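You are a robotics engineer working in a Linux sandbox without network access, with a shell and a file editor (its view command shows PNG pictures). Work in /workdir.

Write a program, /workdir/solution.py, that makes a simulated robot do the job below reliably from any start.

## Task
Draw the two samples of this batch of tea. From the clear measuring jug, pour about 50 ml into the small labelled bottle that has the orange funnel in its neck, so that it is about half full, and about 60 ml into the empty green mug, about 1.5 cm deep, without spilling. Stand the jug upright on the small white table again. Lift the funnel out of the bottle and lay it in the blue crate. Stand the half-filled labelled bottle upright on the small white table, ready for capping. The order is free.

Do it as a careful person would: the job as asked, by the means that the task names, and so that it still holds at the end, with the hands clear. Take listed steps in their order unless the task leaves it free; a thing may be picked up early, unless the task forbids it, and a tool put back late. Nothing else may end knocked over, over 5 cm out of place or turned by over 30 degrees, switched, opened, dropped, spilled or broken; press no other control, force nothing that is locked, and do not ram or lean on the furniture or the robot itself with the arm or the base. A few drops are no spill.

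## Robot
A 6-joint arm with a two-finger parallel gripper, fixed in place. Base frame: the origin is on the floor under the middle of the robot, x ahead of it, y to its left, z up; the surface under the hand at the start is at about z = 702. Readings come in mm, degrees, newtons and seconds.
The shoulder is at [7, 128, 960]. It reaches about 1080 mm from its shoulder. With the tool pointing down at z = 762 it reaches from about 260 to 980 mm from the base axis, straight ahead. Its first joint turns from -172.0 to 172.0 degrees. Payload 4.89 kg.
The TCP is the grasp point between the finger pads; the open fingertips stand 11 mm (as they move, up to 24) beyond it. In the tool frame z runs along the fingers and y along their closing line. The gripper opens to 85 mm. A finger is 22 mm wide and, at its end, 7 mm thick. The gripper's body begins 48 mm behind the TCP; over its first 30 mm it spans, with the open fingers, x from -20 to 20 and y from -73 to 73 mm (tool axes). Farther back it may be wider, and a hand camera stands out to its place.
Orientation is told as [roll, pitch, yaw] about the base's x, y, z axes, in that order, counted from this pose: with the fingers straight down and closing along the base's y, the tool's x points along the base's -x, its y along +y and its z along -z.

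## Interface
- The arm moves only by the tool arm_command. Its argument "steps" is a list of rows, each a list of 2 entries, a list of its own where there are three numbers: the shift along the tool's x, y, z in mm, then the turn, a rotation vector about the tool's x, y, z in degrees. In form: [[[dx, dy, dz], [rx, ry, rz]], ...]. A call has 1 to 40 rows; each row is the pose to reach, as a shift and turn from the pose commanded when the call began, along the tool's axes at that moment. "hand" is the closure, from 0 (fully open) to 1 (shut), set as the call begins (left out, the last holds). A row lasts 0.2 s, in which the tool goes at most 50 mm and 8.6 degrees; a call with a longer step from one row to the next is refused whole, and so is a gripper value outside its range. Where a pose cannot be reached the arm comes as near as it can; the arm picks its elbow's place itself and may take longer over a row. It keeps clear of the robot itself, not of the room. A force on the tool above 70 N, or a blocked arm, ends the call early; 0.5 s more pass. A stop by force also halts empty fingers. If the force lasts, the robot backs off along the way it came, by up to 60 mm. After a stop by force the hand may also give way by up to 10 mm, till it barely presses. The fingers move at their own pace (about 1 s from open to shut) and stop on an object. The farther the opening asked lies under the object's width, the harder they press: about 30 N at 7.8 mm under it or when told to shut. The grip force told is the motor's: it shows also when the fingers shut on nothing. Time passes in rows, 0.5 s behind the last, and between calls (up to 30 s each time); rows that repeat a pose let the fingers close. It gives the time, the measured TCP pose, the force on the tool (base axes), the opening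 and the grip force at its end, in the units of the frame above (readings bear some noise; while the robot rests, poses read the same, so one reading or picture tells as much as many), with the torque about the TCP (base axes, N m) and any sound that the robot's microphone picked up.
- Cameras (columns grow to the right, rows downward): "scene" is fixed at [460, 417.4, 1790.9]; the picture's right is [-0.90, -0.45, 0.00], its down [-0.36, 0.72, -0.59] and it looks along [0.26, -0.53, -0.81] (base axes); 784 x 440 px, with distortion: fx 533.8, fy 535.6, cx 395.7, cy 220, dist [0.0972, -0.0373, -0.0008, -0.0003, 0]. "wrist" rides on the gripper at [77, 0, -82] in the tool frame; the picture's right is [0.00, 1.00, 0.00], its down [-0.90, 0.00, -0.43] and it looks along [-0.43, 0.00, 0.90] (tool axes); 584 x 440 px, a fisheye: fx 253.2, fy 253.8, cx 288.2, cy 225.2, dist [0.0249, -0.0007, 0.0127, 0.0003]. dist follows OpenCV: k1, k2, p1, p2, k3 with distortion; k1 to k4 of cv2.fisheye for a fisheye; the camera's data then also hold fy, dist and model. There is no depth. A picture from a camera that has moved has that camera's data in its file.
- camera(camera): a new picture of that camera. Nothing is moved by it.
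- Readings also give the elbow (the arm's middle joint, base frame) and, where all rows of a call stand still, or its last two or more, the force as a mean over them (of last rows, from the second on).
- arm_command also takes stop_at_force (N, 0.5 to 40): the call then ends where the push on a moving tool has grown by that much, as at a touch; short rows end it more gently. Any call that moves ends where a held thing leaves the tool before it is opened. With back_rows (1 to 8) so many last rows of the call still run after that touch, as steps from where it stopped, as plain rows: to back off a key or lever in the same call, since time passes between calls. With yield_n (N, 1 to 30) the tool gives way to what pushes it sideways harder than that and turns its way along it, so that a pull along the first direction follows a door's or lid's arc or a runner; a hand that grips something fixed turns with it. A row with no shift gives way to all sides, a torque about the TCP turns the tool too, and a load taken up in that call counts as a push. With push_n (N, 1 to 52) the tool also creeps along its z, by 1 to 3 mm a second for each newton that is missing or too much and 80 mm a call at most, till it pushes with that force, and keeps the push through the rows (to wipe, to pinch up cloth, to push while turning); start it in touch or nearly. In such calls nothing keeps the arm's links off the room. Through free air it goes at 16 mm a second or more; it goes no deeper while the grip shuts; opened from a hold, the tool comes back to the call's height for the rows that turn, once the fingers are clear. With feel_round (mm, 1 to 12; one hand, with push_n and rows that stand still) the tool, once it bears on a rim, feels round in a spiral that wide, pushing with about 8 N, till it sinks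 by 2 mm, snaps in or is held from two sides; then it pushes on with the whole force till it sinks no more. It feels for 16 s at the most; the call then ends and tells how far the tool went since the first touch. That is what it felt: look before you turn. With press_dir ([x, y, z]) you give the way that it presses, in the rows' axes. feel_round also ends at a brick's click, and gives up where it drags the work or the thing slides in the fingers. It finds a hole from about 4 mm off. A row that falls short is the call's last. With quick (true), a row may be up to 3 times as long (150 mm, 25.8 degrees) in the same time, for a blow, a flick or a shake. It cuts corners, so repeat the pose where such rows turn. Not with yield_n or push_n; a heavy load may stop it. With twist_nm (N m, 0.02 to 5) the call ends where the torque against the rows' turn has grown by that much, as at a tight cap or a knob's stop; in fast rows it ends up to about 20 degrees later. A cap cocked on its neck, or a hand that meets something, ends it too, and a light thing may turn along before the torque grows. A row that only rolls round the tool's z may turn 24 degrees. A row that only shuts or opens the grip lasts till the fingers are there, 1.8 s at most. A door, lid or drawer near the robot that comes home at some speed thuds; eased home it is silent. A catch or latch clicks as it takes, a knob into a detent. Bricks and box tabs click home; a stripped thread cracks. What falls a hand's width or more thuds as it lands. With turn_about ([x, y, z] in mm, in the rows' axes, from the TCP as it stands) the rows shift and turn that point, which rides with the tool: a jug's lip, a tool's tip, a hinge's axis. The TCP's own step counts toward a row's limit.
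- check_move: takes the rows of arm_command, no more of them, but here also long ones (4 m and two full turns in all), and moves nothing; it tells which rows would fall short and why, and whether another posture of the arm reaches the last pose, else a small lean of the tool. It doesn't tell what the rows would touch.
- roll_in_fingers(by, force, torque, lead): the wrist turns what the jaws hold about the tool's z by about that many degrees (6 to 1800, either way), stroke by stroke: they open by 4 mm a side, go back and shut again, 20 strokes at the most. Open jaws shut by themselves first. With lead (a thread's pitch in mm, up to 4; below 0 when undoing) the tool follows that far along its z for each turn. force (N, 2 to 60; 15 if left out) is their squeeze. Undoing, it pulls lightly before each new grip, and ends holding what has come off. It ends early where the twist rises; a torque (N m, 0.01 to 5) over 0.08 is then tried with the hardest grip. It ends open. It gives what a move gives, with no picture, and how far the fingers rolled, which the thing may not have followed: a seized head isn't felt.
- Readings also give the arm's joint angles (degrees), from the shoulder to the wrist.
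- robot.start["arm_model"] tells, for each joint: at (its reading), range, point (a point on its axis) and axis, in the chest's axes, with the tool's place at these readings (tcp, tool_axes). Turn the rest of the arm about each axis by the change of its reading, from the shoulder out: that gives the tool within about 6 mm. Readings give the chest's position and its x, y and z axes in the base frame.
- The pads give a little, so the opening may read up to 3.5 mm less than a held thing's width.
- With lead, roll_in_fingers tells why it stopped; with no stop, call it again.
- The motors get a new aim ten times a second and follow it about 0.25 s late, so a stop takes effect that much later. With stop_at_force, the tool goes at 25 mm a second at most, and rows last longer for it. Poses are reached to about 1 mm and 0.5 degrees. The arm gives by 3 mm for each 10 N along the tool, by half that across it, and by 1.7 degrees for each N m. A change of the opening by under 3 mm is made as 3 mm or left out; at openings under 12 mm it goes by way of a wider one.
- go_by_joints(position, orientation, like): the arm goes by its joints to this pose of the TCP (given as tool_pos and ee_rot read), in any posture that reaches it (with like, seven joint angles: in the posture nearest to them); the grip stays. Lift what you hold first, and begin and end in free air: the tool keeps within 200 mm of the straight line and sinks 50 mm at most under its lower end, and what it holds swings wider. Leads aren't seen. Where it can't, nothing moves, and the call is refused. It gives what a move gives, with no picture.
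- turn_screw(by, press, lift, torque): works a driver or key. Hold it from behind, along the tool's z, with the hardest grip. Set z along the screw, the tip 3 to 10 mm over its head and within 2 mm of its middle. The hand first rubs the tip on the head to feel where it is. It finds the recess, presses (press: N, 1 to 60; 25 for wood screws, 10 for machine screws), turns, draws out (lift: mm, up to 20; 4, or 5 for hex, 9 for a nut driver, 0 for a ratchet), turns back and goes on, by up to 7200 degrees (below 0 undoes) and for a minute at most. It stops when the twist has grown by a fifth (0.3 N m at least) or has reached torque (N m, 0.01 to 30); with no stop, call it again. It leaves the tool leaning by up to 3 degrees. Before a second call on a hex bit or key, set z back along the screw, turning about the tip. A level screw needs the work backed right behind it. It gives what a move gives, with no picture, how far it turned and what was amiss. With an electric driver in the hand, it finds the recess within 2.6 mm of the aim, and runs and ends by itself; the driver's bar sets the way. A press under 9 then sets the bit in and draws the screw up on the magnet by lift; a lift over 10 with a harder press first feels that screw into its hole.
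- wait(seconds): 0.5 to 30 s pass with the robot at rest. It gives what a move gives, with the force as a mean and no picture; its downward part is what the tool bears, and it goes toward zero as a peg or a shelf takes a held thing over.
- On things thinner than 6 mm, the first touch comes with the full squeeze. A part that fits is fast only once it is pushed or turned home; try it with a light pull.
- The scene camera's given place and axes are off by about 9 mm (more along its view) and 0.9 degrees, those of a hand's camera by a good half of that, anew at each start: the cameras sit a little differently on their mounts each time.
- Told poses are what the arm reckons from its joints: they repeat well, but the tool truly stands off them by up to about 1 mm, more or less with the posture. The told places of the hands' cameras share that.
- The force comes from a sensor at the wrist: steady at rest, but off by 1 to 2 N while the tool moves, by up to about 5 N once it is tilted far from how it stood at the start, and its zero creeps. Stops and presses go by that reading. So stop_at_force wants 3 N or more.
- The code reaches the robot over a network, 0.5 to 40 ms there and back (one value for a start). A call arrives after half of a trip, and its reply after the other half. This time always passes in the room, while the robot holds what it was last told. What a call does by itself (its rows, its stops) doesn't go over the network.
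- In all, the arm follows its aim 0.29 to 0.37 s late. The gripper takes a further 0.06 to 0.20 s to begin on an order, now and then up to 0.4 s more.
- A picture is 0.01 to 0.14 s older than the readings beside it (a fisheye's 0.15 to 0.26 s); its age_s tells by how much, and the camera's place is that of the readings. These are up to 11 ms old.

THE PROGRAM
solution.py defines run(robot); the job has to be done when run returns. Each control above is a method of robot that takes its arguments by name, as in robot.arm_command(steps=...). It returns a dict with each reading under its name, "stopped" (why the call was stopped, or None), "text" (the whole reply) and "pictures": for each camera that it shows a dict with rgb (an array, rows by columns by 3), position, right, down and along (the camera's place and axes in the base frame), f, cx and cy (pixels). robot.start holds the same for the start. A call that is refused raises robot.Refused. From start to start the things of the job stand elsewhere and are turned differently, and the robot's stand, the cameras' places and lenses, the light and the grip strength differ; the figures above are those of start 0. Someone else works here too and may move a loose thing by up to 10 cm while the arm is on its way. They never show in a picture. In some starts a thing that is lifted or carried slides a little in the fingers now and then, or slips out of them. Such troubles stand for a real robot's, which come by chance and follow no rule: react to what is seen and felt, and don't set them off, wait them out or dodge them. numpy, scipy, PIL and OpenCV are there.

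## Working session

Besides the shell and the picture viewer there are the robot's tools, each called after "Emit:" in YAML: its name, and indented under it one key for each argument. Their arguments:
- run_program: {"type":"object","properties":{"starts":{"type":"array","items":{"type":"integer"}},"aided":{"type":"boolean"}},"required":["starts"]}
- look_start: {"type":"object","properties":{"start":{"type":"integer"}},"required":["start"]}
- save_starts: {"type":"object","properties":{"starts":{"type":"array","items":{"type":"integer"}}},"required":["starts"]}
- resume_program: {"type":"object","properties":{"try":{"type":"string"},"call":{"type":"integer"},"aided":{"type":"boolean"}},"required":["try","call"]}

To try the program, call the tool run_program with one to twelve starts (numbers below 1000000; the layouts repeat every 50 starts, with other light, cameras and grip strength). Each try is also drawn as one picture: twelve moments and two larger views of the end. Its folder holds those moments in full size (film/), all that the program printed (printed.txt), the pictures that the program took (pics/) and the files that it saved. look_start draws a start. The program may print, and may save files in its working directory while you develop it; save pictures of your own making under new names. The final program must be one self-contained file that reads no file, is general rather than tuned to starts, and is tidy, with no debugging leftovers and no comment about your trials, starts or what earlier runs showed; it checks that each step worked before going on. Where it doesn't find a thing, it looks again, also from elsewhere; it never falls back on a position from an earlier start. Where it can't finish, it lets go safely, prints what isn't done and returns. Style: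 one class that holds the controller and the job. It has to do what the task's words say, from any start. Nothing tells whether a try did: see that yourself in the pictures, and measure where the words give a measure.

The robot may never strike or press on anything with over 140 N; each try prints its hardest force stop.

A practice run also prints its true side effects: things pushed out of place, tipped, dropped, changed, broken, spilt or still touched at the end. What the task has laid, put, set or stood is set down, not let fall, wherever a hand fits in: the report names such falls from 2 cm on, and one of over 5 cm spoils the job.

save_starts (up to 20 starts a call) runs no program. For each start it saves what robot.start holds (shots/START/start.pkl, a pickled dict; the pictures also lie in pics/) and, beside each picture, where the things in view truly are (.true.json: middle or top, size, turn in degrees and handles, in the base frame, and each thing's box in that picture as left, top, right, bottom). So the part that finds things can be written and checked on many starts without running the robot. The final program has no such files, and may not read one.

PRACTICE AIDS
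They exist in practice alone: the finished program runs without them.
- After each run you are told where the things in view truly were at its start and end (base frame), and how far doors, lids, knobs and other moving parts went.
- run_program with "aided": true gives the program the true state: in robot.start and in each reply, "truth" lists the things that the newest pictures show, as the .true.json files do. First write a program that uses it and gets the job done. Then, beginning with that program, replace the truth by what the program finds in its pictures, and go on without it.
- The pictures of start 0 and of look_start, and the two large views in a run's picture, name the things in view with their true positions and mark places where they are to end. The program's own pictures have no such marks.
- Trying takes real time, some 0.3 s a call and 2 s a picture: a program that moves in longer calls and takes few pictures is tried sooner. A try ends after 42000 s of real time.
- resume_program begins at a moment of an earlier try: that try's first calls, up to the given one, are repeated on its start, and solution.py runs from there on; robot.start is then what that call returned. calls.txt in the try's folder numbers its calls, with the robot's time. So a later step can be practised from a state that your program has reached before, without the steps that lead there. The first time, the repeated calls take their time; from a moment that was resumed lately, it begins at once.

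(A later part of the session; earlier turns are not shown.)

```bash
cd /workdir && cat src/c_job.py | head -520
```

```text
# ---------------------------------------------------------------- the job

# Outlines for keeping clear: the hand and wrist in the tool frame, the things about their own feet.
HAND_POINTS = np.array([(x, y, z) for x in (-11, 11) for y, z in ((-50, 12), (50, 12), (-62, -20), (62, -20))]
                       + [(x, y, z) for x in (-20, 20) for y in (-73, -36, 0, 36, 73) for z in (-48, -78)]
                       + [(x, y, -80) for x in (-38, 38) for y in (-25, 0, 25)]
                       + [(x, y, z) for x in (-45, 45) for y in (-50, 0, 50) for z in (-115, -170, -235, -300, -370)]
                       + [(100, y, z) for y in (-25, 25) for z in (-65, -110)], float)
JUG_POINTS = np.vstack([circle(39 + z / 12, count=12) + UP * z for z in (0, 40, 80, 120)]
                       + [(JUG_LIP, 0, JUG_HEIGHT), (-92, 0, 87), (-85, 0, 37)])
BOTTLE_POINTS = np.vstack([circle(radius, count=8) + UP * z for radius, z in BOTTLE_PROFILE])
FUNNEL_POINTS = np.vstack([circle(FUNNEL_RIM, count=8) + UP * FUNNEL_LENGTH, np.zeros(3)])
PROFILES = {"mug": MUG_PROFILE, "funnel": FUNNEL_PROFILE, "bottle": BOTTLE_PROFILE,
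            "fallen funnel": np.array([(40.0, 70.0)])}
ROBOT_GIRTH, TABLE_LOAD_HEIGHT = 170.0, 150.0

# Grips: the lean of the fingers; the jug's lift, and how far it may sag and swing; the TCP's height on the bottle.
JUG_LEAN, JUG_LIFT, JUG_SAG, JUG_SWING = 35.0, 25.0, 8.0, 18.0
BOTTLE_LEAN, BOTTLE_GRIP = 35.0, 66.0
FUNNEL_LEAN, FUNNEL_PINCH = -35.0, (68.5, (69.5, 80.0))         # across its rim: the opening asked, the widths read

# Where to search, as (middle, half size), and from where, as (camera's place, heading, lean).
BENCH_AREA = (np.array([560.0, -130.0]), np.array([380.0, 560.0]))
TABLE_AREA = (np.array([940.0, -50.0]), np.array([240.0, 440.0]))
SURVEY = [((530, -130, 1290), 180, 5), ((500, 40, 1170), 100, 8), ((530, -70, 1170), 25, 8)]
SECOND_SURVEY = [((400, 150, 1120), 60, 10), ((680, 130, 1120), 110, 10), ((450, -330, 1200), 140, 10),
                 ((420, 200, 1200), 180, 10)]
TABLE_SURVEY = [((720, -40, 1330), 20, 32), ((700, 80, 1280), 20, 32), ((720, -180, 1280), 20, 32)]
JUG_VIEWS = [(270, 0), (285, 45), (285, -45), (262, 20), (300, -20), (275, 70)]         # as (height, side)

POUR_TOLERANCE = 7.0


class TeaSampler:
    """The arm's controller and the job. A step that goes wrong raises RuntimeError and can be begun again."""

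    def __init__(self, robot):
        self.robot = robot
        self.read(robot.start)
        self.mount, self.bench = None, BENCH_Z
        self.places = {}                # what stands on the bench: a rim's middle, or a point on the thing's axis
        self.crate = self.table = self.jug = None
        self.held = None                # the thing in the fingers: name, width, and foot and axes in the tool frame
        self.left_at = {}               # where the fingers last let go of each thing, or lost it
        self.volume = None              # tea in the jug
        self.aims = {}                  # tea that is to stay in the jug once a vessel has its sample
        self.lag = 0.0                  # ml by which pours have stayed behind their aim
        self.flaws = []                 # what went wrong for good, told at the end

    # ------------------------------------------------------------ moving

    def read(self, reply):
        self.reply = reply
        axes = Rotation.from_euler("xyz", reply["ee_rot"], degrees=True).as_matrix() @ TOOL_DOWN
        self.pose = np.array(reply["tool_pos"], float), axes
        self.width = float(reply["gripper_width"])

    def rows(self, poses):
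        position, axes = self.pose
        return [[((p - position) @ axes).tolist(), turn_between(axes, r).tolist()] for p, r in poses]

    def can_reach(self, *poses):
        """Whether the arm can go from where it is through these poses."""
        path = [p for a, b in zip((self.pose,) + poses, poses) for p in between(a, b, (1 / 3, 2 / 3, 1))]
        try:
            reply = self.robot.check_move(steps=self.rows(path))
        except self.robot.Refused:
            return False
        return not re.search(r"row \d", str(reply.get("would fall short", "")))

    def follow(self, poses, **options):
        """Runs through the poses, one a row. Gives the reason of a stop, or None."""
        for part in np.array_split(np.arange(len(poses)), -(-len(poses) // 40)):
            self.read(self.robot.arm_command(steps=self.rows([poses[i] for i in part]), **options))
            self.check_hold()
            if self.reply["stopped"]:
                return self.reply["stopped"]
        return None

    def travel(self, poses, **options):
        """Follows the poses and makes sure that the tool arrives."""
        stop = self.follow(poses, **options)
        if not stop and np.linalg.norm(self.pose[0] - poses[-1][0]) > 3:
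            self.rest(0.6)
        if stop or np.linalg.norm(self.pose[0] - poses[-1][0]) > 6:
            raise RuntimeError(f"a move fell short ({stop or 'out of reach'})")

    def move(self, goal, speed=45.0, spin=7.5, **options):
        """Goes straight to the goal; speed and spin are the most that one row takes."""
        self.travel(line(self.pose, goal, speed, spin), **options)

    def route(self, goal):
        """The corners of the lowest way to the goal that keeps clear of the things."""
        ends = [self.pose, goal]
        needed = min(self.room_for(ends), 30) - 2
        for floor in min(self.pose[0][2], goal[0][2]) + np.arange(0, 400, 50):
            corners = [raised(end, max(floor - end[0][2], 0)) for end in ends]
            if self.room_for(between(*corners, np.linspace(0, 1, 21))) >= needed:
                return [corner for corner, end in zip(corners, ends) if corner[0][2] > end[0][2]] + [goal]
        raise RuntimeError("there is no clear way")

    def go(self, goal, **options):
        """Goes to the goal over whatever stands between, gently with something in the fingers."""
        corners = self.route(goal)
        pace = (22, 4) if self.held else (45, 7.5)
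        self.travel([p for a, b in zip([self.pose] + corners, corners) for p in line(a, b, *pace)], **options)

    def choose(self, options, but=()):
        """The first of these lists of poses that has good room and is in reach, else the roomiest, else None."""
        rated = [(min(self.room_for(poses, but), 12.0), poses) for poses in options]
        for room, poses in sorted(rated, key=lambda option: -option[0]):
            if room > 2 and self.can_reach(*self.route(poses[0]), *poses[1:]):
                return poses
        return None

    def touch_down(self, goal, force):
        """Lowers what is held through the goal till it bears."""
        deepest = raised(goal, -10.0)
        count = int(np.linalg.norm(deepest[0] - self.pose[0]) / 1.5) + 1
        self.follow(between(self.pose, deepest, np.arange(1, count + 1) / count), stop_at_force=force)
        if self.pose[0][2] < deepest[0][2] + 1.5:
            raise RuntimeError(f"nothing bears the {self.held.name}")
        if self.holds("jug") and self.pose[0][2] > goal[0][2] + 10:
            raise RuntimeError("the jug bears too early to be level")

    def rest(self, seconds):
        self.read(self.robot.wait(seconds=seconds))
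        self.check_hold()

    # ------------------------------------------------------------ gripping

    def grip(self, opening):
        still = [[[0, 0, 0], [0, 0, 0]]] * (3 + int(abs(opening - self.width) / 17))
        self.read(self.robot.arm_command(steps=still, hand=closure(opening)))

    def take(self, name, opening, widths, foot, axes, points):
        """Closes the fingers on a thing of that outline that stands there, and checks its width."""
        self.grip(opening)
        if not widths[0] < self.width < widths[1]:
            raise RuntimeError(f"the fingers missed the {name}")
        position, tool = self.pose
        self.held = SimpleNamespace(name=name, width=self.width, points=points,
                                    foot=(foot - position) @ tool, axes=tool.T @ axes)

    def holds(self, name):
        return self.held is not None and self.held.name == name

    def check_hold(self):
        if self.held and (self.width < self.held.width - 3 or self.reply["gripper_force"] < 2):
            name, self.held = self.held.name, None
            self.left_at[name] = self.pose[0]
            raise RuntimeError(f"the {name} slipped out of the fingers")

    def release(self, distance=75.0):
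        """Opens the fingers round what they held and draws them back."""
        self.left_at[self.held.name], self.held = self.pose[0], None
        self.grip(min(self.width + 24, 85))
        self.move(drawn_back(self.pose, distance), 20)
        self.grip(85)

    def cargo(self, pose):
        """The outline of the held thing with the tool at that pose."""
        if not self.held:
            return np.zeros((0, 3))
        return pose[0] + (self.held.foot + self.held.points @ self.held.axes.T) @ pose[1].T

    def setting(self, foot, axes):
        """The tool's pose that brings the held thing's foot and axes there."""
        tool = axes @ self.held.axes.T
        return foot - tool @ self.held.foot, tool

    def beside_crate(self, points):
        """How far the points lie outside the crate's outline; below zero within it."""
        return (np.abs((points - self.crate.middle) @ turn([0, 0, self.crate.heading]))[..., :2] - CRATE_HALF).max(-1)

    def room_for(self, poses, but=()):
        """The least gap that the hand and what it holds leave to the things at these poses."""
        points = np.vstack([np.vstack([pose[0] + HAND_POINTS @ pose[1].T, self.cargo(pose)]) for pose in poses])
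        flat, z = points[:, :2], points[:, 2] - self.bench
        beside, before = self.beside_crate(points), self.table.front - 5 - flat[:, 0]
        gaps = {"bench": 2 * z, "crate": np.maximum(beside, z - CRATE_HEIGHT),
                "crate's wall": np.maximum(np.maximum(beside, -beside - CRATE_WALL), z - CRATE_HEIGHT),
                "robot": np.maximum(np.linalg.norm(flat - FIRST_JOINT[:2], axis=1) - ROBOT_GIRTH, z - 350),
                "table": np.maximum(before, z - TABLE_HEIGHT),
                "table's load": np.maximum(before + JUG_RIM * self.holds("jug"), z - TABLE_HEIGHT - TABLE_LOAD_HEIGHT)}
        for name, place in self.places.items():
            radii, heights = PROFILES[name].T[:, :, None]
            gaps[name] = np.maximum(np.linalg.norm(flat - place[:2], axis=1) - radii, z - heights)
        return min(float(gap.min()) for name, gap in gaps.items() if name not in but)

    # ------------------------------------------------------------ looking

    def snap(self, settle=0.5):
        if settle:
            self.rest(settle)
        return self.robot.camera(camera="wrist")["pictures"]["wrist"]

    def look(self, settle=0.5):
        return make_view(self.snap(settle), self.mount, self.width)

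    def look_from_above(self, place, height, slant=0.0, offsets=(100, 160, 40, 220, 280)):
        """A view of the place from so high over it, slanting by that much."""
        headings = arm_heading(place) + np.array(offsets)
        poses = self.choose([camera_pose(place - way(heading) * height * np.tan(np.radians(slant)) + UP * height,
                                         heading, 14 + slant)] for heading in headings)
        if poses is None:
            raise RuntimeError("no view from above is in reach")
        self.go(poses[0])
        return self.look()

    def survey(self):
        """Calibrates the camera on the cloth and finds the mug, the funnel and the crate."""
        pictures = [self.snap()]
        for places in [SURVEY] + [[place] for place in SECOND_SURVEY]:
            for place in places:
                self.move(camera_pose(*place))
                pictures.append(self.snap())
            if self.mount is None:
                self.mount, self.bench = calibrate(pictures) or (None, BENCH_Z)
            if self.mount is None:
                continue
            views = [make_view(picture, self.mount) for picture in pictures]
            rims = {vessel.name: agreed([s for view in views for s in find_rims(view, vessel, self.bench, *BENCH_AREA)])
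                    for vessel in (MUG, FUNNEL)}
            crate = find_crate(views, self.bench, *BENCH_AREA, least=0.5)
            if crate and all(rim is not None for rim in rims.values()):
                self.places, self.crate = rims, crate
                return
        raise RuntimeError("the mug, the funnel and the crate were not all found")

    def survey_table(self):
        for place in TABLE_SURVEY:
            (self.go if self.table else self.move)(camera_pose(*place))
            table = find_table(self.look(), self.bench + TABLE_HEIGHT, *TABLE_AREA)
            if table:
                self.table = table
                return
        raise RuntimeError("the white table was not found")

    def leave_table(self):
        position, axes = self.pose
        self.move((np.array([min(self.table.front - 120, position[0]), position[1], position[2] + 30]), axes))

    # ------------------------------------------------------------ taking the jug

    def over_jug(self, foot, height, side=0.0):
        """A pose that looks down into a jug standing there, from that many degrees round it."""
        heading = arm_heading(foot) + 16
        return camera_pose(foot - way(heading + side) * 75 + UP * height, heading, JUG_LEAN)

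    def find_jug(self):
        """Searches along the white table, then takes close looks till the handle is beyond doubt."""
        low, high = self.table.outline.min(0), self.table.outline.max(0)
        posts = [np.array([low[0] + 100, y, self.bench + TABLE_HEIGHT])
                 for y in np.linspace(high[1] - 90, low[1] + 90, 3)]
        for post in ([self.jug.foot] if self.jug else []) + posts:
            self.go(self.over_jug(post, 345))
            tea, marks = find_tea(self.look(), post, 190), []
            for height, side in JUG_VIEWS:
                if tea is None:
                    break
                known = at_height(tea, post[2])
                self.move(self.over_jug(known, height, side))
                view = self.look()
                tea = find_tea(view, known, 120)
                if tea is None or apart(tea, known) > 25:
                    marks = []
                    continue
                foot = at_height(tea, post[2])
                marks.append(handle_marks(view, foot))
                heading = find_spout(marks)
                if heading is not None:
                    self.jug = SimpleNamespace(foot=foot, heading=heading)
                    return
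        raise RuntimeError("the jug was not found standing on the white table")

    def handle_pose(self, short=0.0):
        grip = jug_axes(self.jug.heading) @ (JUG_GRIP - [short, 0, 0])
        return self.jug.foot + grip, tool_axes(self.jug.heading, JUG_LEAN)

    def rim_pinch(self, angle, lean):
        """The fingers across the jug's wall at that angle, leaning in the wall's plane."""
        axes = turn(way(angle + 90) * np.degrees(JUG_TAPER)) @ tool_axes(angle - 90, lean)
        return self.jug.foot + way(angle) * (JUG_RIM - 2.5) + UP * (JUG_HEIGHT - 6), axes

    def way_off(self, pinch):
        """From a pinch up over the rim, and on toward the robot, where the hand can swing round."""
        position, axes = drawn_back(pinch, 55)
        return (position, axes), (position - way(arm_heading(position)) * 90, axes)

    def turning_stroke(self):
        """The longest pinch in reach that brings the handle round, away from the other things on the table."""
        foot, heading = self.jug.foot, self.jug.heading
        crowd = bearing(self.table.outline.mean(0) - foot[:2])
        wanted = (arm_heading(foot) + 198 - crowd) % 360 - (heading + 180 - crowd) % 360
        firsts = [heading + side * off for side in (-1, 1) for off in range(50, 135, 4)]
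        for by in wanted / (np.ceil(abs(wanted) / 105) + np.array([0, 1, 2, 4])):
            angles = [first + by * np.r_[0, eased(abs(by) / 5)] for first in firsts]
            arcs = [[self.rim_pinch(angle, lean) for angle in arc] for arc in angles for lean in (0, 20, -20)
                    if min(abs(wrap(arc - crowd))) > 45 and min(abs(wrap(arc - 90 - arm_heading(foot)))) > 12]
            arcs.sort(key=lambda arc: max(apart(drawn_back(pose, WRIST_LENGTH)[0], FIRST_JOINT) for pose in arc))
            for arc in arcs[:2]:
                way_in, way_out = self.way_off(arc[0])[::-1], self.way_off(arc[-1])
                if self.can_reach(*way_in, arc[0], arc[len(arc) // 2], arc[-1], *way_out):
                    return arc
        raise RuntimeError("the jug's rim is out of reach")

    def turn_jug(self):
        """Turns the jug on its foot by one stroke, unless it has been moved since it was seen."""
        arc = self.turning_stroke()
        for pose in self.way_off(arc[0])[::-1]:
            self.move(pose, hand=closure(30))
        looks_in = self.pose[1][2, 0] > -0.1                    # leaning backward, the camera sees only the jug's wall
        seen = find_tea(self.look(), self.jug.foot, 120) if looks_in else None
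        if seen is None or apart(seen, self.jug.foot) < 6:
            self.move(arc[0], 12, stop_at_force=8)
            self.grip(0)
            self.travel(arc[1:])
            self.grip(30)
            for pose in self.way_off(self.pose):
                self.move(pose, 20)
        self.grip(85)

    def take_jug(self):
        for _ in range(8):
            self.find_jug()
            ready = drawn_back(self.handle_pose(9), 65)
            faces_arm = 0 < wrap(self.jug.heading - arm_heading(ready[0])) < 45
            if not (faces_arm and self.can_reach(ready, self.handle_pose())):
                self.turn_jug()
                continue
            self.move(ready, hand=closure(48))
            tea = find_tea(self.look(), self.jug.foot, 30)
            if tea is not None and apart(tea, self.jug.foot) < 5:
                break
            self.move(raised(self.pose, 40), hand=0.0)
        else:
            raise RuntimeError("the jug's handle could not be brought in reach")
        self.move(self.handle_pose(9), 15)
        self.grip(29)
        self.move(self.handle_pose(), 3)
        self.jug.foot = self.jug.foot + way(self.jug.heading) * 2
        self.take("jug", 0, (18, 27), self.jug.foot, jug_axes(self.jug.heading), JUG_POINTS)
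        self.lift_jug()
        self.move(self.porch(100), 22)
        self.jug.foot[0] += np.clip(self.table.front + 75 - self.jug.foot[0], 0, 25)     # to go back well off the edge
        self.check_seat(self.look())

    def lift_jug(self):
        """Lifts the gripped jug a little, and stands it down again if it has not come along with the hand."""
        gripped = self.pose
        self.move(raised(gripped, JUG_LIFT), 6)
        self.gauge(self.look())
        if self.has_slid():
            self.follow(between(self.pose, gripped, np.linspace(0, 1, 17)[1:]), stop_at_force=10)
            self.release()
            raise RuntimeError("the jug slid in the fingers as it was lifted")

    def standing_pose(self, tilt):
        """The tool's pose that stands the held jug in its place, on the front edge of its foot if it is tilted."""
        edge, axes = np.array([JUG_FRONT[2, 0], 0, 0]), jug_axes(self.jug.heading, tilt)
        return self.setting(self.jug.foot + (jug_axes(self.jug.heading) - axes) @ edge, axes)

    def porch(self, gap):
        """The held jug so far off the table's front, a little higher than its top."""
        position, axes = self.standing_pose(self.least_tilt())
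        back = (self.jug.foot[0] - self.table.front + gap) / way(self.jug.heading)[0]
        return position - way(self.jug.heading) * back + UP * JUG_LIFT, axes

    def swing(self):
        """How far the jug has tipped forward in the fingers since it was gripped."""
        return turn_between(tool_axes(0, JUG_LEAN).T, self.held.axes)[1]

    def least_tilt(self):
        """The part of the jug's swing that the wrist is not to make up for."""
        return max(self.swing() - JUG_SWING - 2, 0.0)

    def has_slid(self):
        sag = -(self.held.foot @ self.held.axes)[2] - JUG_GRIP[2]
        return sag > JUG_SAG or abs(self.swing()) > JUG_SWING

    def gauge(self, view):
        """Takes from the picture how the jug sits in the hand. Gives the jug as seen, or None."""
        position, axes = self.pose
        jug = find_held_jug(view, position, position + axes @ self.held.foot, axes @ self.held.axes)
        if jug:
            self.held.foot, self.held.axes = (jug.foot - position) @ axes, axes.T @ jug.axes
        return jug

    def check_seat(self, view):
        """Gauges the jug and makes sure that it still sits well enough to be carried on."""
        jug = self.gauge(view)
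        if self.has_slid():
            raise RuntimeError("the jug has slid in the fingers")
        return jug

    # ------------------------------------------------------------ pouring

    def lip_pose(self, lip, heading, tilt=0.0):
        """The tool's pose that brings the held jug's lip there."""
        axes = jug_axes(heading, tilt)
        return self.setting(lip - axes @ [JUG_LIP, 0, JUG_HEIGHT], axes)

    def carry_height(self):
        """Height of the lip at which the upright jug passes over the funnel."""
        return self.bench + FUNNEL_PROFILE[0, 1] + JUG_HEIGHT + 30

    def pour_path(self, vessel, heading, tilts, extra=0.0):
        """Poses that keep the lip over the vessel, as low as each tilt allows."""
        lip = self.places[vessel.name] - way(heading) * vessel.back
        fall = 27 if lip[0] < self.table.front - 55 else 45         # the camera has to pass over the table's edge
        heights = [max(lip_height(vessel.profile, tilt, vessel.back), vessel.profile[0, 1] + fall) for tilt in tilts]
        return [self.lip_pose(at_height(lip, self.bench + z), heading, tilt)
                for z, tilt in zip(np.add(heights, extra), tilts)]

    def way_in(self, vessel, heading, tilt):
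        """From upright, high over the vessel, down to that tilt and a little over the pouring height."""
        shares = np.r_[0, eased(max(tilt / 3, 8))]
        top = self.carry_height() - lip_height(vessel.profile, 0, vessel.back) - self.bench
        return self.pour_path(vessel, heading, shares * tilt, (1 - shares) * top + shares * 8)

    def pour_heading(self, vessel, tried=()):
        """The heading to pour toward: in reach, with room for the jug and the hand, and unlike those tried."""
        first, last = brim_tilt(self.volume) - 7, pour_tilt(self.volume, vessel.sample + self.lag)
        options = []
        for off in range(25, 340, 10):
            heading = arm_heading(self.places[vessel.name]) + off
            path = self.way_in(vessel, heading, first) + self.pour_path(vessel, heading, np.linspace(first, last, 3))
            room = self.room_for(path, but=[vessel.name])
            alike = sum(abs(wrap(heading - other)) < 35 for other in tried)
            if room > 4:
                options.append((min(room, 35) - abs(off - 55) / 10 - 20 * alike, heading, path))
        for _, heading, path in sorted(options, key=lambda option: -option[0]):
            if self.can_reach(path[0], path[-3], path[-1]):
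                return heading
        raise RuntimeError(f"there is no room to pour into the {vessel.name}")

    def side_looks(self, vessel):
        """Views of the upright jug beside the vessel, close by and from farther off, from one side after another."""
        headings = arm_heading(self.places[vessel.name]) + np.array([55, 105, 25, 155])
        for heading in sorted(headings, key=lambda heading: abs(heading - 20 - tool_heading(self.pose))):
            for ahead, slope in ((80, 0.66), (-5, 0.95)):
                place = self.places[vessel.name]
                lip = at_height(place + way(heading) * ahead, self.carry_height())
                poses = [self.lip_pose(lip + way(heading + side) * slope * (lip[2] + 88 - place[2]), heading)
                         for side in (-90, 90)]
                for pose in sorted(poses, key=lambda pose: apart(pose[0], self.pose[0])):
                    if self.choose([[pose]]):
                        self.go(pose)
                        yield self.look(1.2)

    def take_in(self, view):
        """Notes the tea and the vessels that a side look shows. Gives the names of those that need no second look."""
        jug, settled = self.check_seat(view), set()
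        if jug and jug.volume:
            self.volume = jug.volume
            settled.add("tea")
        body = self.cargo(self.pose)[:-2]
        hide(view, body + 0.05 * (body - body.mean(0)))
        for vessel in (MUG, FUNNEL):
            place = best_rim(view, vessel, self.bench, self.places[vessel.name])
            if place is not None:
                if apart(place, self.places[vessel.name]) < 15:
                    settled.add(vessel.name)
                self.places[vessel.name] = place
        return settled

    def sight(self, *vessels):
        """Measures the tea in the held jug and finds these vessels anew."""
        settled = set()
        for vessel in vessels:
            views = self.side_looks(vessel)
            while not {"tea", vessel.name} <= settled:
                view = next(views, None)
                if view is None:
                    self.put_jug_back()
                    self.places = {}
                    raise RuntimeError(f"the {vessel.name} and the tea did not both show with the jug in hand")
                settled |= self.take_in(view)

    def sits_still(self):
        """A glance, much quicker than gauging: whether the jug sits in the fingers as it was last gauged."""
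        position, axes = self.pose
        tipped = axes @ self.held.axes
        share, _, seen = fit_jug_rim(self.look(0), position + axes @ self.held.foot, tipped, (5, 3, 2))
        return share > 0.5 and abs(turn_between(tipped, seen)[1]) < 1.2

    def line_up(self, vessel, heading, tilt):
        """Lowers the lip to the vessel, which shows through the clear wall. False if it or the jug is out of place."""
        for _ in range(3):
            view = self.look(0.7)
            jug = self.check_seat(view)
            if jug is None or abs(np.degrees(np.arccos(jug.axes[2, 2])) - tilt) > 5.5:
                return False
            hide(view, tea_shore(jug.foot, jug.axes, level_depth(self.volume), np.arange(0.0, 360.0, 5.0)))
            seen, share = fit_rim(view, vessel, self.places[vessel.name], (8, 4, 2))
            if share < 0.65 or apart(seen, self.places[vessel.name]) > 10:
                return False
            self.places[vessel.name] = seen
            self.travel(self.pour_path(vessel, heading, [tilt] * 2))
            if self.sits_still():
                return True
        return False

    def pour_once(self, vessel, heading, amount):
        """One brisk pour, as a trickle would run down the jug's wall. False if it was not safe to begin."""
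        first = brim_tilt(self.volume) - 7
        way_in = self.way_in(vessel, heading, first)
        self.go(way_in[0])
        self.travel(way_in[1:])
        ready = self.line_up(vessel, heading, first)
        if ready:
            last = pour_tilt(self.volume, amount + self.lag)
            forth = np.linspace(first, last, int(np.ceil((last - first) / 7)) + 1)[1:]
            back = np.linspace(last, first - 2, int(np.ceil((last - first + 2) / 7.5)) + 1)[1:]
            self.travel(self.pour_path(vessel, heading, np.r_[forth, [last] * 3, back]))
            self.rest(1.0)
        way_out = self.way_in(vessel, heading, first - 2)[::-1]
```

```bash
cd /workdir && sed -n 520,830p src/c_job.py
```

```text
        way_out = self.way_in(vessel, heading, first - 2)[::-1]
        self.travel(line(self.pose, way_out[0], 22, 5) + way_out[1:])
        return ready

    def pour(self, vessel):
        """Pours till the jug has lost the vessel's sample."""
        if self.holds("jug") and self.has_slid():
            self.put_jug_back()
        if not self.places:
            self.survey()
        if not self.holds("jug"):
            self.take_jug()
        self.sight(vessel, FUNNEL if vessel is MUG else MUG)
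        aim, tried = self.aims.setdefault(vessel.name, self.volume - vessel.sample), []
        while self.volume - aim > POUR_TOLERANCE:
            if len(tried) == 4:
                raise RuntimeError(f"too little tea went into the {vessel.name}")
            tried.append(self.pour_heading(vessel, tried))
            poured = self.pour_once(vessel, tried[-1], self.volume - aim)
            self.sight(vessel)
            if poured:
                self.lag += float(np.clip(0.4 * (self.volume - aim), -6, 6))
        print(f"Poured {vessel.sample + aim - self.volume:.0f} ml into the {vessel.name}.")
        if aim - self.volume > 2 * POUR_TOLERANCE:
            self.flaws.append(f"keep to the measure for the {vessel.name}")

    def level_jug(self):
        """Lets a jug that has come down on the edge of its foot turn in the fingers till it stands flat."""
        arc = [self.standing_pose(tilt)[0] for tilt in np.arange(self.least_tilt(), 0, -1.5)]
        if len(arc) > 1:
            self.follow([(self.pose[0] + place - arc[0], self.pose[1]) for place in arc[1:]], stop_at_force=15)

    def put_jug_back(self):
        if self.holds("jug"):
            self.go(self.porch(130))
            if not self.gauge(self.look()):
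                raise RuntimeError("the jug's seat in the fingers is not seen")
            self.move(self.porch(100), 22, 4)
            goal = self.standing_pose(self.least_tilt())
            self.move(raised(goal, JUG_LIFT), 22, 4)
            self.touch_down(goal, 4.0)
            self.level_jug()
            self.release()
        if find_tea(self.look(), self.jug.foot, 30) is None:
            self.find_jug()
        self.leave_table()

    # ------------------------------------------------------------ the funnel

    def funnel_grip(self, rim):
        """The hand before the seated funnel, and across its rim."""
        grips = [(rim - UP, tool_axes(arm_heading(rim) + off, FUNNEL_LEAN))
                 for off in sorted(range(30, 331, 30), key=lambda off: abs(off - 175))]
        return self.choose(([drawn_back(grip, 70), grip] for grip in grips), but=[FUNNEL.name])

    def take_seated_funnel(self):
        """Grips the funnel across its rim and lifts it out of the bottle. False if it isn't seen in the bottle."""
        for height in (230, 330, 230, 280):
            known = self.places[FUNNEL.name]
            place = best_rim(self.look_from_above(known, height), FUNNEL, self.bench, known)
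            if place is None:
                continue
            self.places[FUNNEL.name] = place
            if apart(place, known) > 25:
                continue
            poses = self.funnel_grip(place)
            if poses is None:
                raise RuntimeError("there is no room to grip the funnel")
            self.go(poses[0])
            seen, share = fit_rim(self.look(), FUNNEL, place)
            if share > 0.5 and apart(seen, place) < 5:
                self.move(poses[1], 15)
                self.take(FUNNEL.name, *FUNNEL_PINCH, place - UP * FUNNEL_LENGTH, jug_axes(tool_heading(self.pose)),
                          FUNNEL_POINTS)
                self.move(raised(self.pose, 75), 12)
                self.places["bottle"] = self.places.pop(FUNNEL.name)
                return True
        return False

    def find_fallen_funnel(self):
        """The funnel where it lies, on the bench or in the crate, seen from straight above."""
        for place in SURVEY + SECOND_SURVEY:
            self.go(camera_pose(*place))
            funnel = find_loose_funnel(self.look(), self.bench, *BENCH_AREA)
            for _ in range(2):
                if funnel:
                    floor = self.bench + CRATE_FLOOR * (self.beside_crate(funnel.middle) < 0)
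                    funnel = find_loose_funnel(self.look_from_above(funnel.middle, 260), floor, funnel.middle, 130)
            if funnel and funnel.share > 0.55:
                return funnel
        raise RuntimeError("the funnel was not found")

    def take_fallen_funnel(self):
        """Picks the funnel up by its stem, else across its rim. It stays in the crate if the hand doesn't fit in."""
        funnel = self.find_fallen_funnel()
        if FUNNEL.name in self.places:
            self.places["bottle"] = self.places.pop(FUNNEL.name)
        self.places["fallen funnel"] = funnel.middle
        tip, axes = resting_funnel(funnel.middle, funnel.heading)
        rim = tip + axes[:, 2] * (FUNNEL_LENGTH - 2)
        if funnel.heading is None:
            grips = [(tip - UP * 8, tool_axes(arm_heading(tip) + off, 0)) for off in range(45, 225, 30)]
        else:
            stem = tip - way(funnel.heading) * 12 + UP * 21
            grips = [(stem, tool_axes(funnel.heading + off, 0)) for off in (0, 180, 30, -30, 150, 210)]
            grips += [(rim, tool_axes(funnel.heading + off, lean))
                      for off, lean in ((0, 0), (180, 0), (0, 30), (180, -30))]
        poses = self.choose(([raised(grip, 110), grip] for grip in grips), but=["fallen funnel", "crate", "bench"])
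        if poses is None:
            if self.beside_crate(funnel.middle) < 0:
                return
            raise RuntimeError("there is no room to grip the fallen funnel")
        before, opening, widths = (85, *FUNNEL_PINCH) if poses[1][0] is rim else (45, 0, (5, 35))
        self.go(poses[0], hand=closure(before))
        self.move(poses[1], 10, stop_at_force=10)
        if funnel.heading is not None:                                      # the pads turn the funnel into their line
            axes = turn([0, 0, wrap(2 * (tool_heading(self.pose) - funnel.heading)) / 2]) @ axes
        self.take(FUNNEL.name, opening, widths, tip, axes, FUNNEL_POINTS)
        del self.places["fallen funnel"]
        self.move(raised(self.pose, 110), 15)

    def laying_poses(self):
        """The hand high over the crate, and down in it with the funnel as it will rest."""
        tilt = 180.0 if (self.pose[1] @ self.held.axes)[2, 2] < -0.5 else FUNNEL_LYING
        floor, options = at_height(self.crate.middle, self.bench + CRATE_FLOOR), []
        for heading in self.crate.heading + np.arange(0, 360, 15):
            position, tool = self.setting(np.zeros(3), jug_axes(heading, -tilt))
            points = self.cargo((position, tool))
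            under = at_height((points.max(0) + points.min(0)) / 2, points[:, 2].min())
            for ahead in (0, 12, 24):
                goal = position - under + floor + way(heading) * ahead, tool
                room = min(self.room_for([goal], but=["crate", "bench"]), 12)
                swivel = abs(tool_heading(goal) - tool_heading(self.pose))
                options.append((room - ahead / 12 - swivel / 90, [raised(goal, 190), goal]))
        options.sort(key=lambda option: -option[0])
        poses = self.choose((poses for _, poses in options), but=["crate", "bench"])
        if poses is None:
            raise RuntimeError("the crate is out of reach")
        return poses

    def lay_funnel(self):
        """Lays the held funnel on the floor of the crate."""
        for _ in range(3):
            self.go(self.laying_poses()[0])
            view = self.look()
            view.clear[orangeness(view) > 0.3] = 0
            known, crate = self.crate, find_crate([view], self.bench, self.crate.middle, 130, least=0.25)
            if crate is None:
                self.move(raised(self.pose, 120), 22)
                crate = find_crate([self.look()], self.bench, known.middle, 130, least=0.25)
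            self.crate = crate or known
            if crate and apart(crate.middle, known.middle) < 15 and abs(wrap(2 * (crate.heading - known.heading))) < 20:
                break
        else:
            raise RuntimeError("the crate was not found under the hand")
        over, goal = self.laying_poses()
        self.go(over)
        self.move(raised(goal, 20), 22)
        self.touch_down(goal, 3.0)
        self.release(35)
        self.move(over, 25)

    def clear_funnel(self):
        if not self.held and not (FUNNEL.name in self.places and self.take_seated_funnel()):
            self.take_fallen_funnel()
        if self.held:
            self.lay_funnel()
        funnel = find_loose_funnel(self.look(), self.bench + CRATE_FLOOR, self.crate.middle, 140)
        if not funnel or self.beside_crate(funnel.middle) > -CRATE_WALL:
            raise RuntimeError("the funnel is not seen in the crate")

    # ------------------------------------------------------------ the bottle

    def sight_bottle(self, offsets):
        """The foot of the bottle on the bench, looked for from one side after another."""
        known = at_height(self.places["bottle"], self.bench)
        for first in range(len(offsets)):
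            foot = find_bottle(self.look_from_above(known, 330, 15, offsets[first:] + offsets[:first]), known, 125)
            if foot is not None:
                self.places["bottle"] = foot
                return foot
        raise RuntimeError("the bottle was not found standing on the bench")

    def bottle_grip(self, foot, offset):
        """The hand before the bottle, and round it; turned about that far from the arm's plane if there is room."""
        grips = [(foot + UP * BOTTLE_GRIP, tool_axes(arm_heading(foot) + off, lean)) for lean in (BOTTLE_LEAN, 20)
                 for off in sorted(range(30, 331, 15), key=lambda off: abs(off - offset))]
        return self.choose(([drawn_back(grip, 90), grip] for grip in grips), but=["bottle"])

    def take_bottle(self):
        offsets = [60, 120, 180, 30]
        for _ in range(4):
            foot = self.sight_bottle(offsets)
            poses = self.bottle_grip(foot, offsets[0])
            if poses is None:
                raise RuntimeError("there is no room to grip the bottle")
            self.go(poses[0], hand=closure(70))
            seen = find_bottle(self.look(), foot, 12)
            if seen is not None and apart(seen, foot) < 8:
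                self.move((seen + UP * BOTTLE_GRIP, poses[1][1]), 15)
                self.take("bottle", 32, (34, 43), seen, jug_axes(tool_heading(self.pose)), BOTTLE_POINTS)
                self.move(raised(self.pose, 30), 8)
                del self.places["bottle"]
                return
            offsets = offsets[1:] + offsets[:1]
        raise RuntimeError("the bottle does not stand where it was seen")

    def stand_bottle(self):
        """Stands the bottle on the roomiest spot near the front of the white table."""
        if not self.held and ("bottle" in self.places or self.left_at["bottle"][0] < self.table.front):
            self.places.setdefault("bottle", self.left_at.get("bottle"))
            self.survey_table()
            self.take_bottle()
        if self.held:
            spot = self.table.places[np.argmax(np.minimum(self.table.room, 55) - self.table.places[:, 0] / 20)]
            spot = spot + [7, 0, 0]                                         # the edge deserves the wider berth
            heading = arm_heading(spot) + 20
            goal = self.setting(spot, jug_axes(heading))
            self.go(raised((goal[0] - way(heading) * (spot[0] - self.table.front + 110), goal[1]), 42))
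            self.move(raised(goal, 42), 22)
            self.touch_down(goal, 3.0)
            self.release()
        foot = at_height(self.left_at["bottle"], self.bench + TABLE_HEIGHT)
        for back in (45, 20, 90):
            heading = arm_heading(foot) + 20
            self.go(camera_pose(foot - way(heading) * back + UP * 250, heading, BOTTLE_LEAN))
            if sample_stands(self.look(), foot):
                self.leave_table()
                return
        raise RuntimeError("the bottle is not seen standing on the white table")

    # ------------------------------------------------------------ the whole job

    def recover(self):
        """Brings the hand back into free air, and takes a held jug out of its pouring tilt."""
        if not self.held:
            self.grip(min(self.width + 24, 85))
            self.follow(line(self.pose, raised(drawn_back(self.pose, 75), 20), 15, 5))
            self.grip(85)
            return
        position, axes = self.pose
        goal = raised(self.pose, 30)
        if self.holds("jug"):
            foot, tipped = position + axes @ self.held.foot, axes @ self.held.axes
            lip = foot + tipped @ [JUG_LIP, 0, JUG_HEIGHT]
            lip[2] = max(lip[2] + 10, self.carry_height())
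            goal = self.lip_pose(lip, bearing(tipped[:, 1]) - 90, self.least_tilt())
        self.follow(line(self.pose, goal, 15, 5))
        if self.pose[0][0] > self.table.front - 120:
            self.leave_table()
        if self.holds("jug"):
            self.gauge(self.look())

    def set_down(self):
        """Puts what is still held on a free part of the bench."""
        if not self.held:
            return
        position, axes = self.pose
        height = position[2] - self.cargo(self.pose)[:, 2].min()
        spots = [np.array([x, y, self.bench + height]) for x in range(350, 700, 50) for y in range(-350, 250, 50)]
        spots.sort(key=lambda spot: apart(spot, position))
        poses = self.choose(([raised((spot, axes), 22), (spot, axes)] for spot in spots), but=["bench"])
        if poses is None:
            raise RuntimeError(f"there is no free place for the {self.held.name}")
        self.go(poses[0])
        self.touch_down(poses[1], 4.0)
        self.release()

    def attempt(self, step, *arguments):
        """Runs a step, and again after a mishap. True once it is done."""
        for tries in range(5):
            try:
                if tries:
                    self.recover()
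                step(*arguments)
                return True
            except (RuntimeError, ValueError, self.robot.Refused) as mishap:
                print(f"Trouble: {mishap}.")
        return False

    def work(self, steps):
        """Does the steps in their order. Gives those that are left when one can't be done."""
        while steps and self.attempt(*steps[0][1:]):
            steps = steps[1:]
        if steps:
            self.attempt(self.recover)
        return steps

    def run(self):
        pouring = [("find the things on the bench", self.survey), ("find the white table", self.survey_table),
                   ("pour the mug's sample", self.pour, MUG), ("pour the bottle's sample", self.pour, FUNNEL)]
        jug = [("stand the jug on the white table", self.put_jug_back)]
        tidying = [("lay the funnel in the crate", self.clear_funnel),
                   ("stand the bottle on the white table", self.stand_bottle)]
        pouring = self.work(pouring)
        if self.holds("jug") or not pouring:
            jug = self.work(jug)
        if not pouring and not self.held:
            tidying = self.work(tidying)
        if len(tidying) == 2 and "bottle" in self.places and not self.held:
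            tidying = self.work(tidying[::-1])                  # the bottle may be in the way of a fallen funnel
        self.attempt(self.set_down)
        left = self.flaws + [step[0] for step in pouring + jug + tidying]
        print("Not done: " + "; ".join(left) + "." if left else "The job is done.")


def run(robot):
    TeaSampler(robot).run()
```

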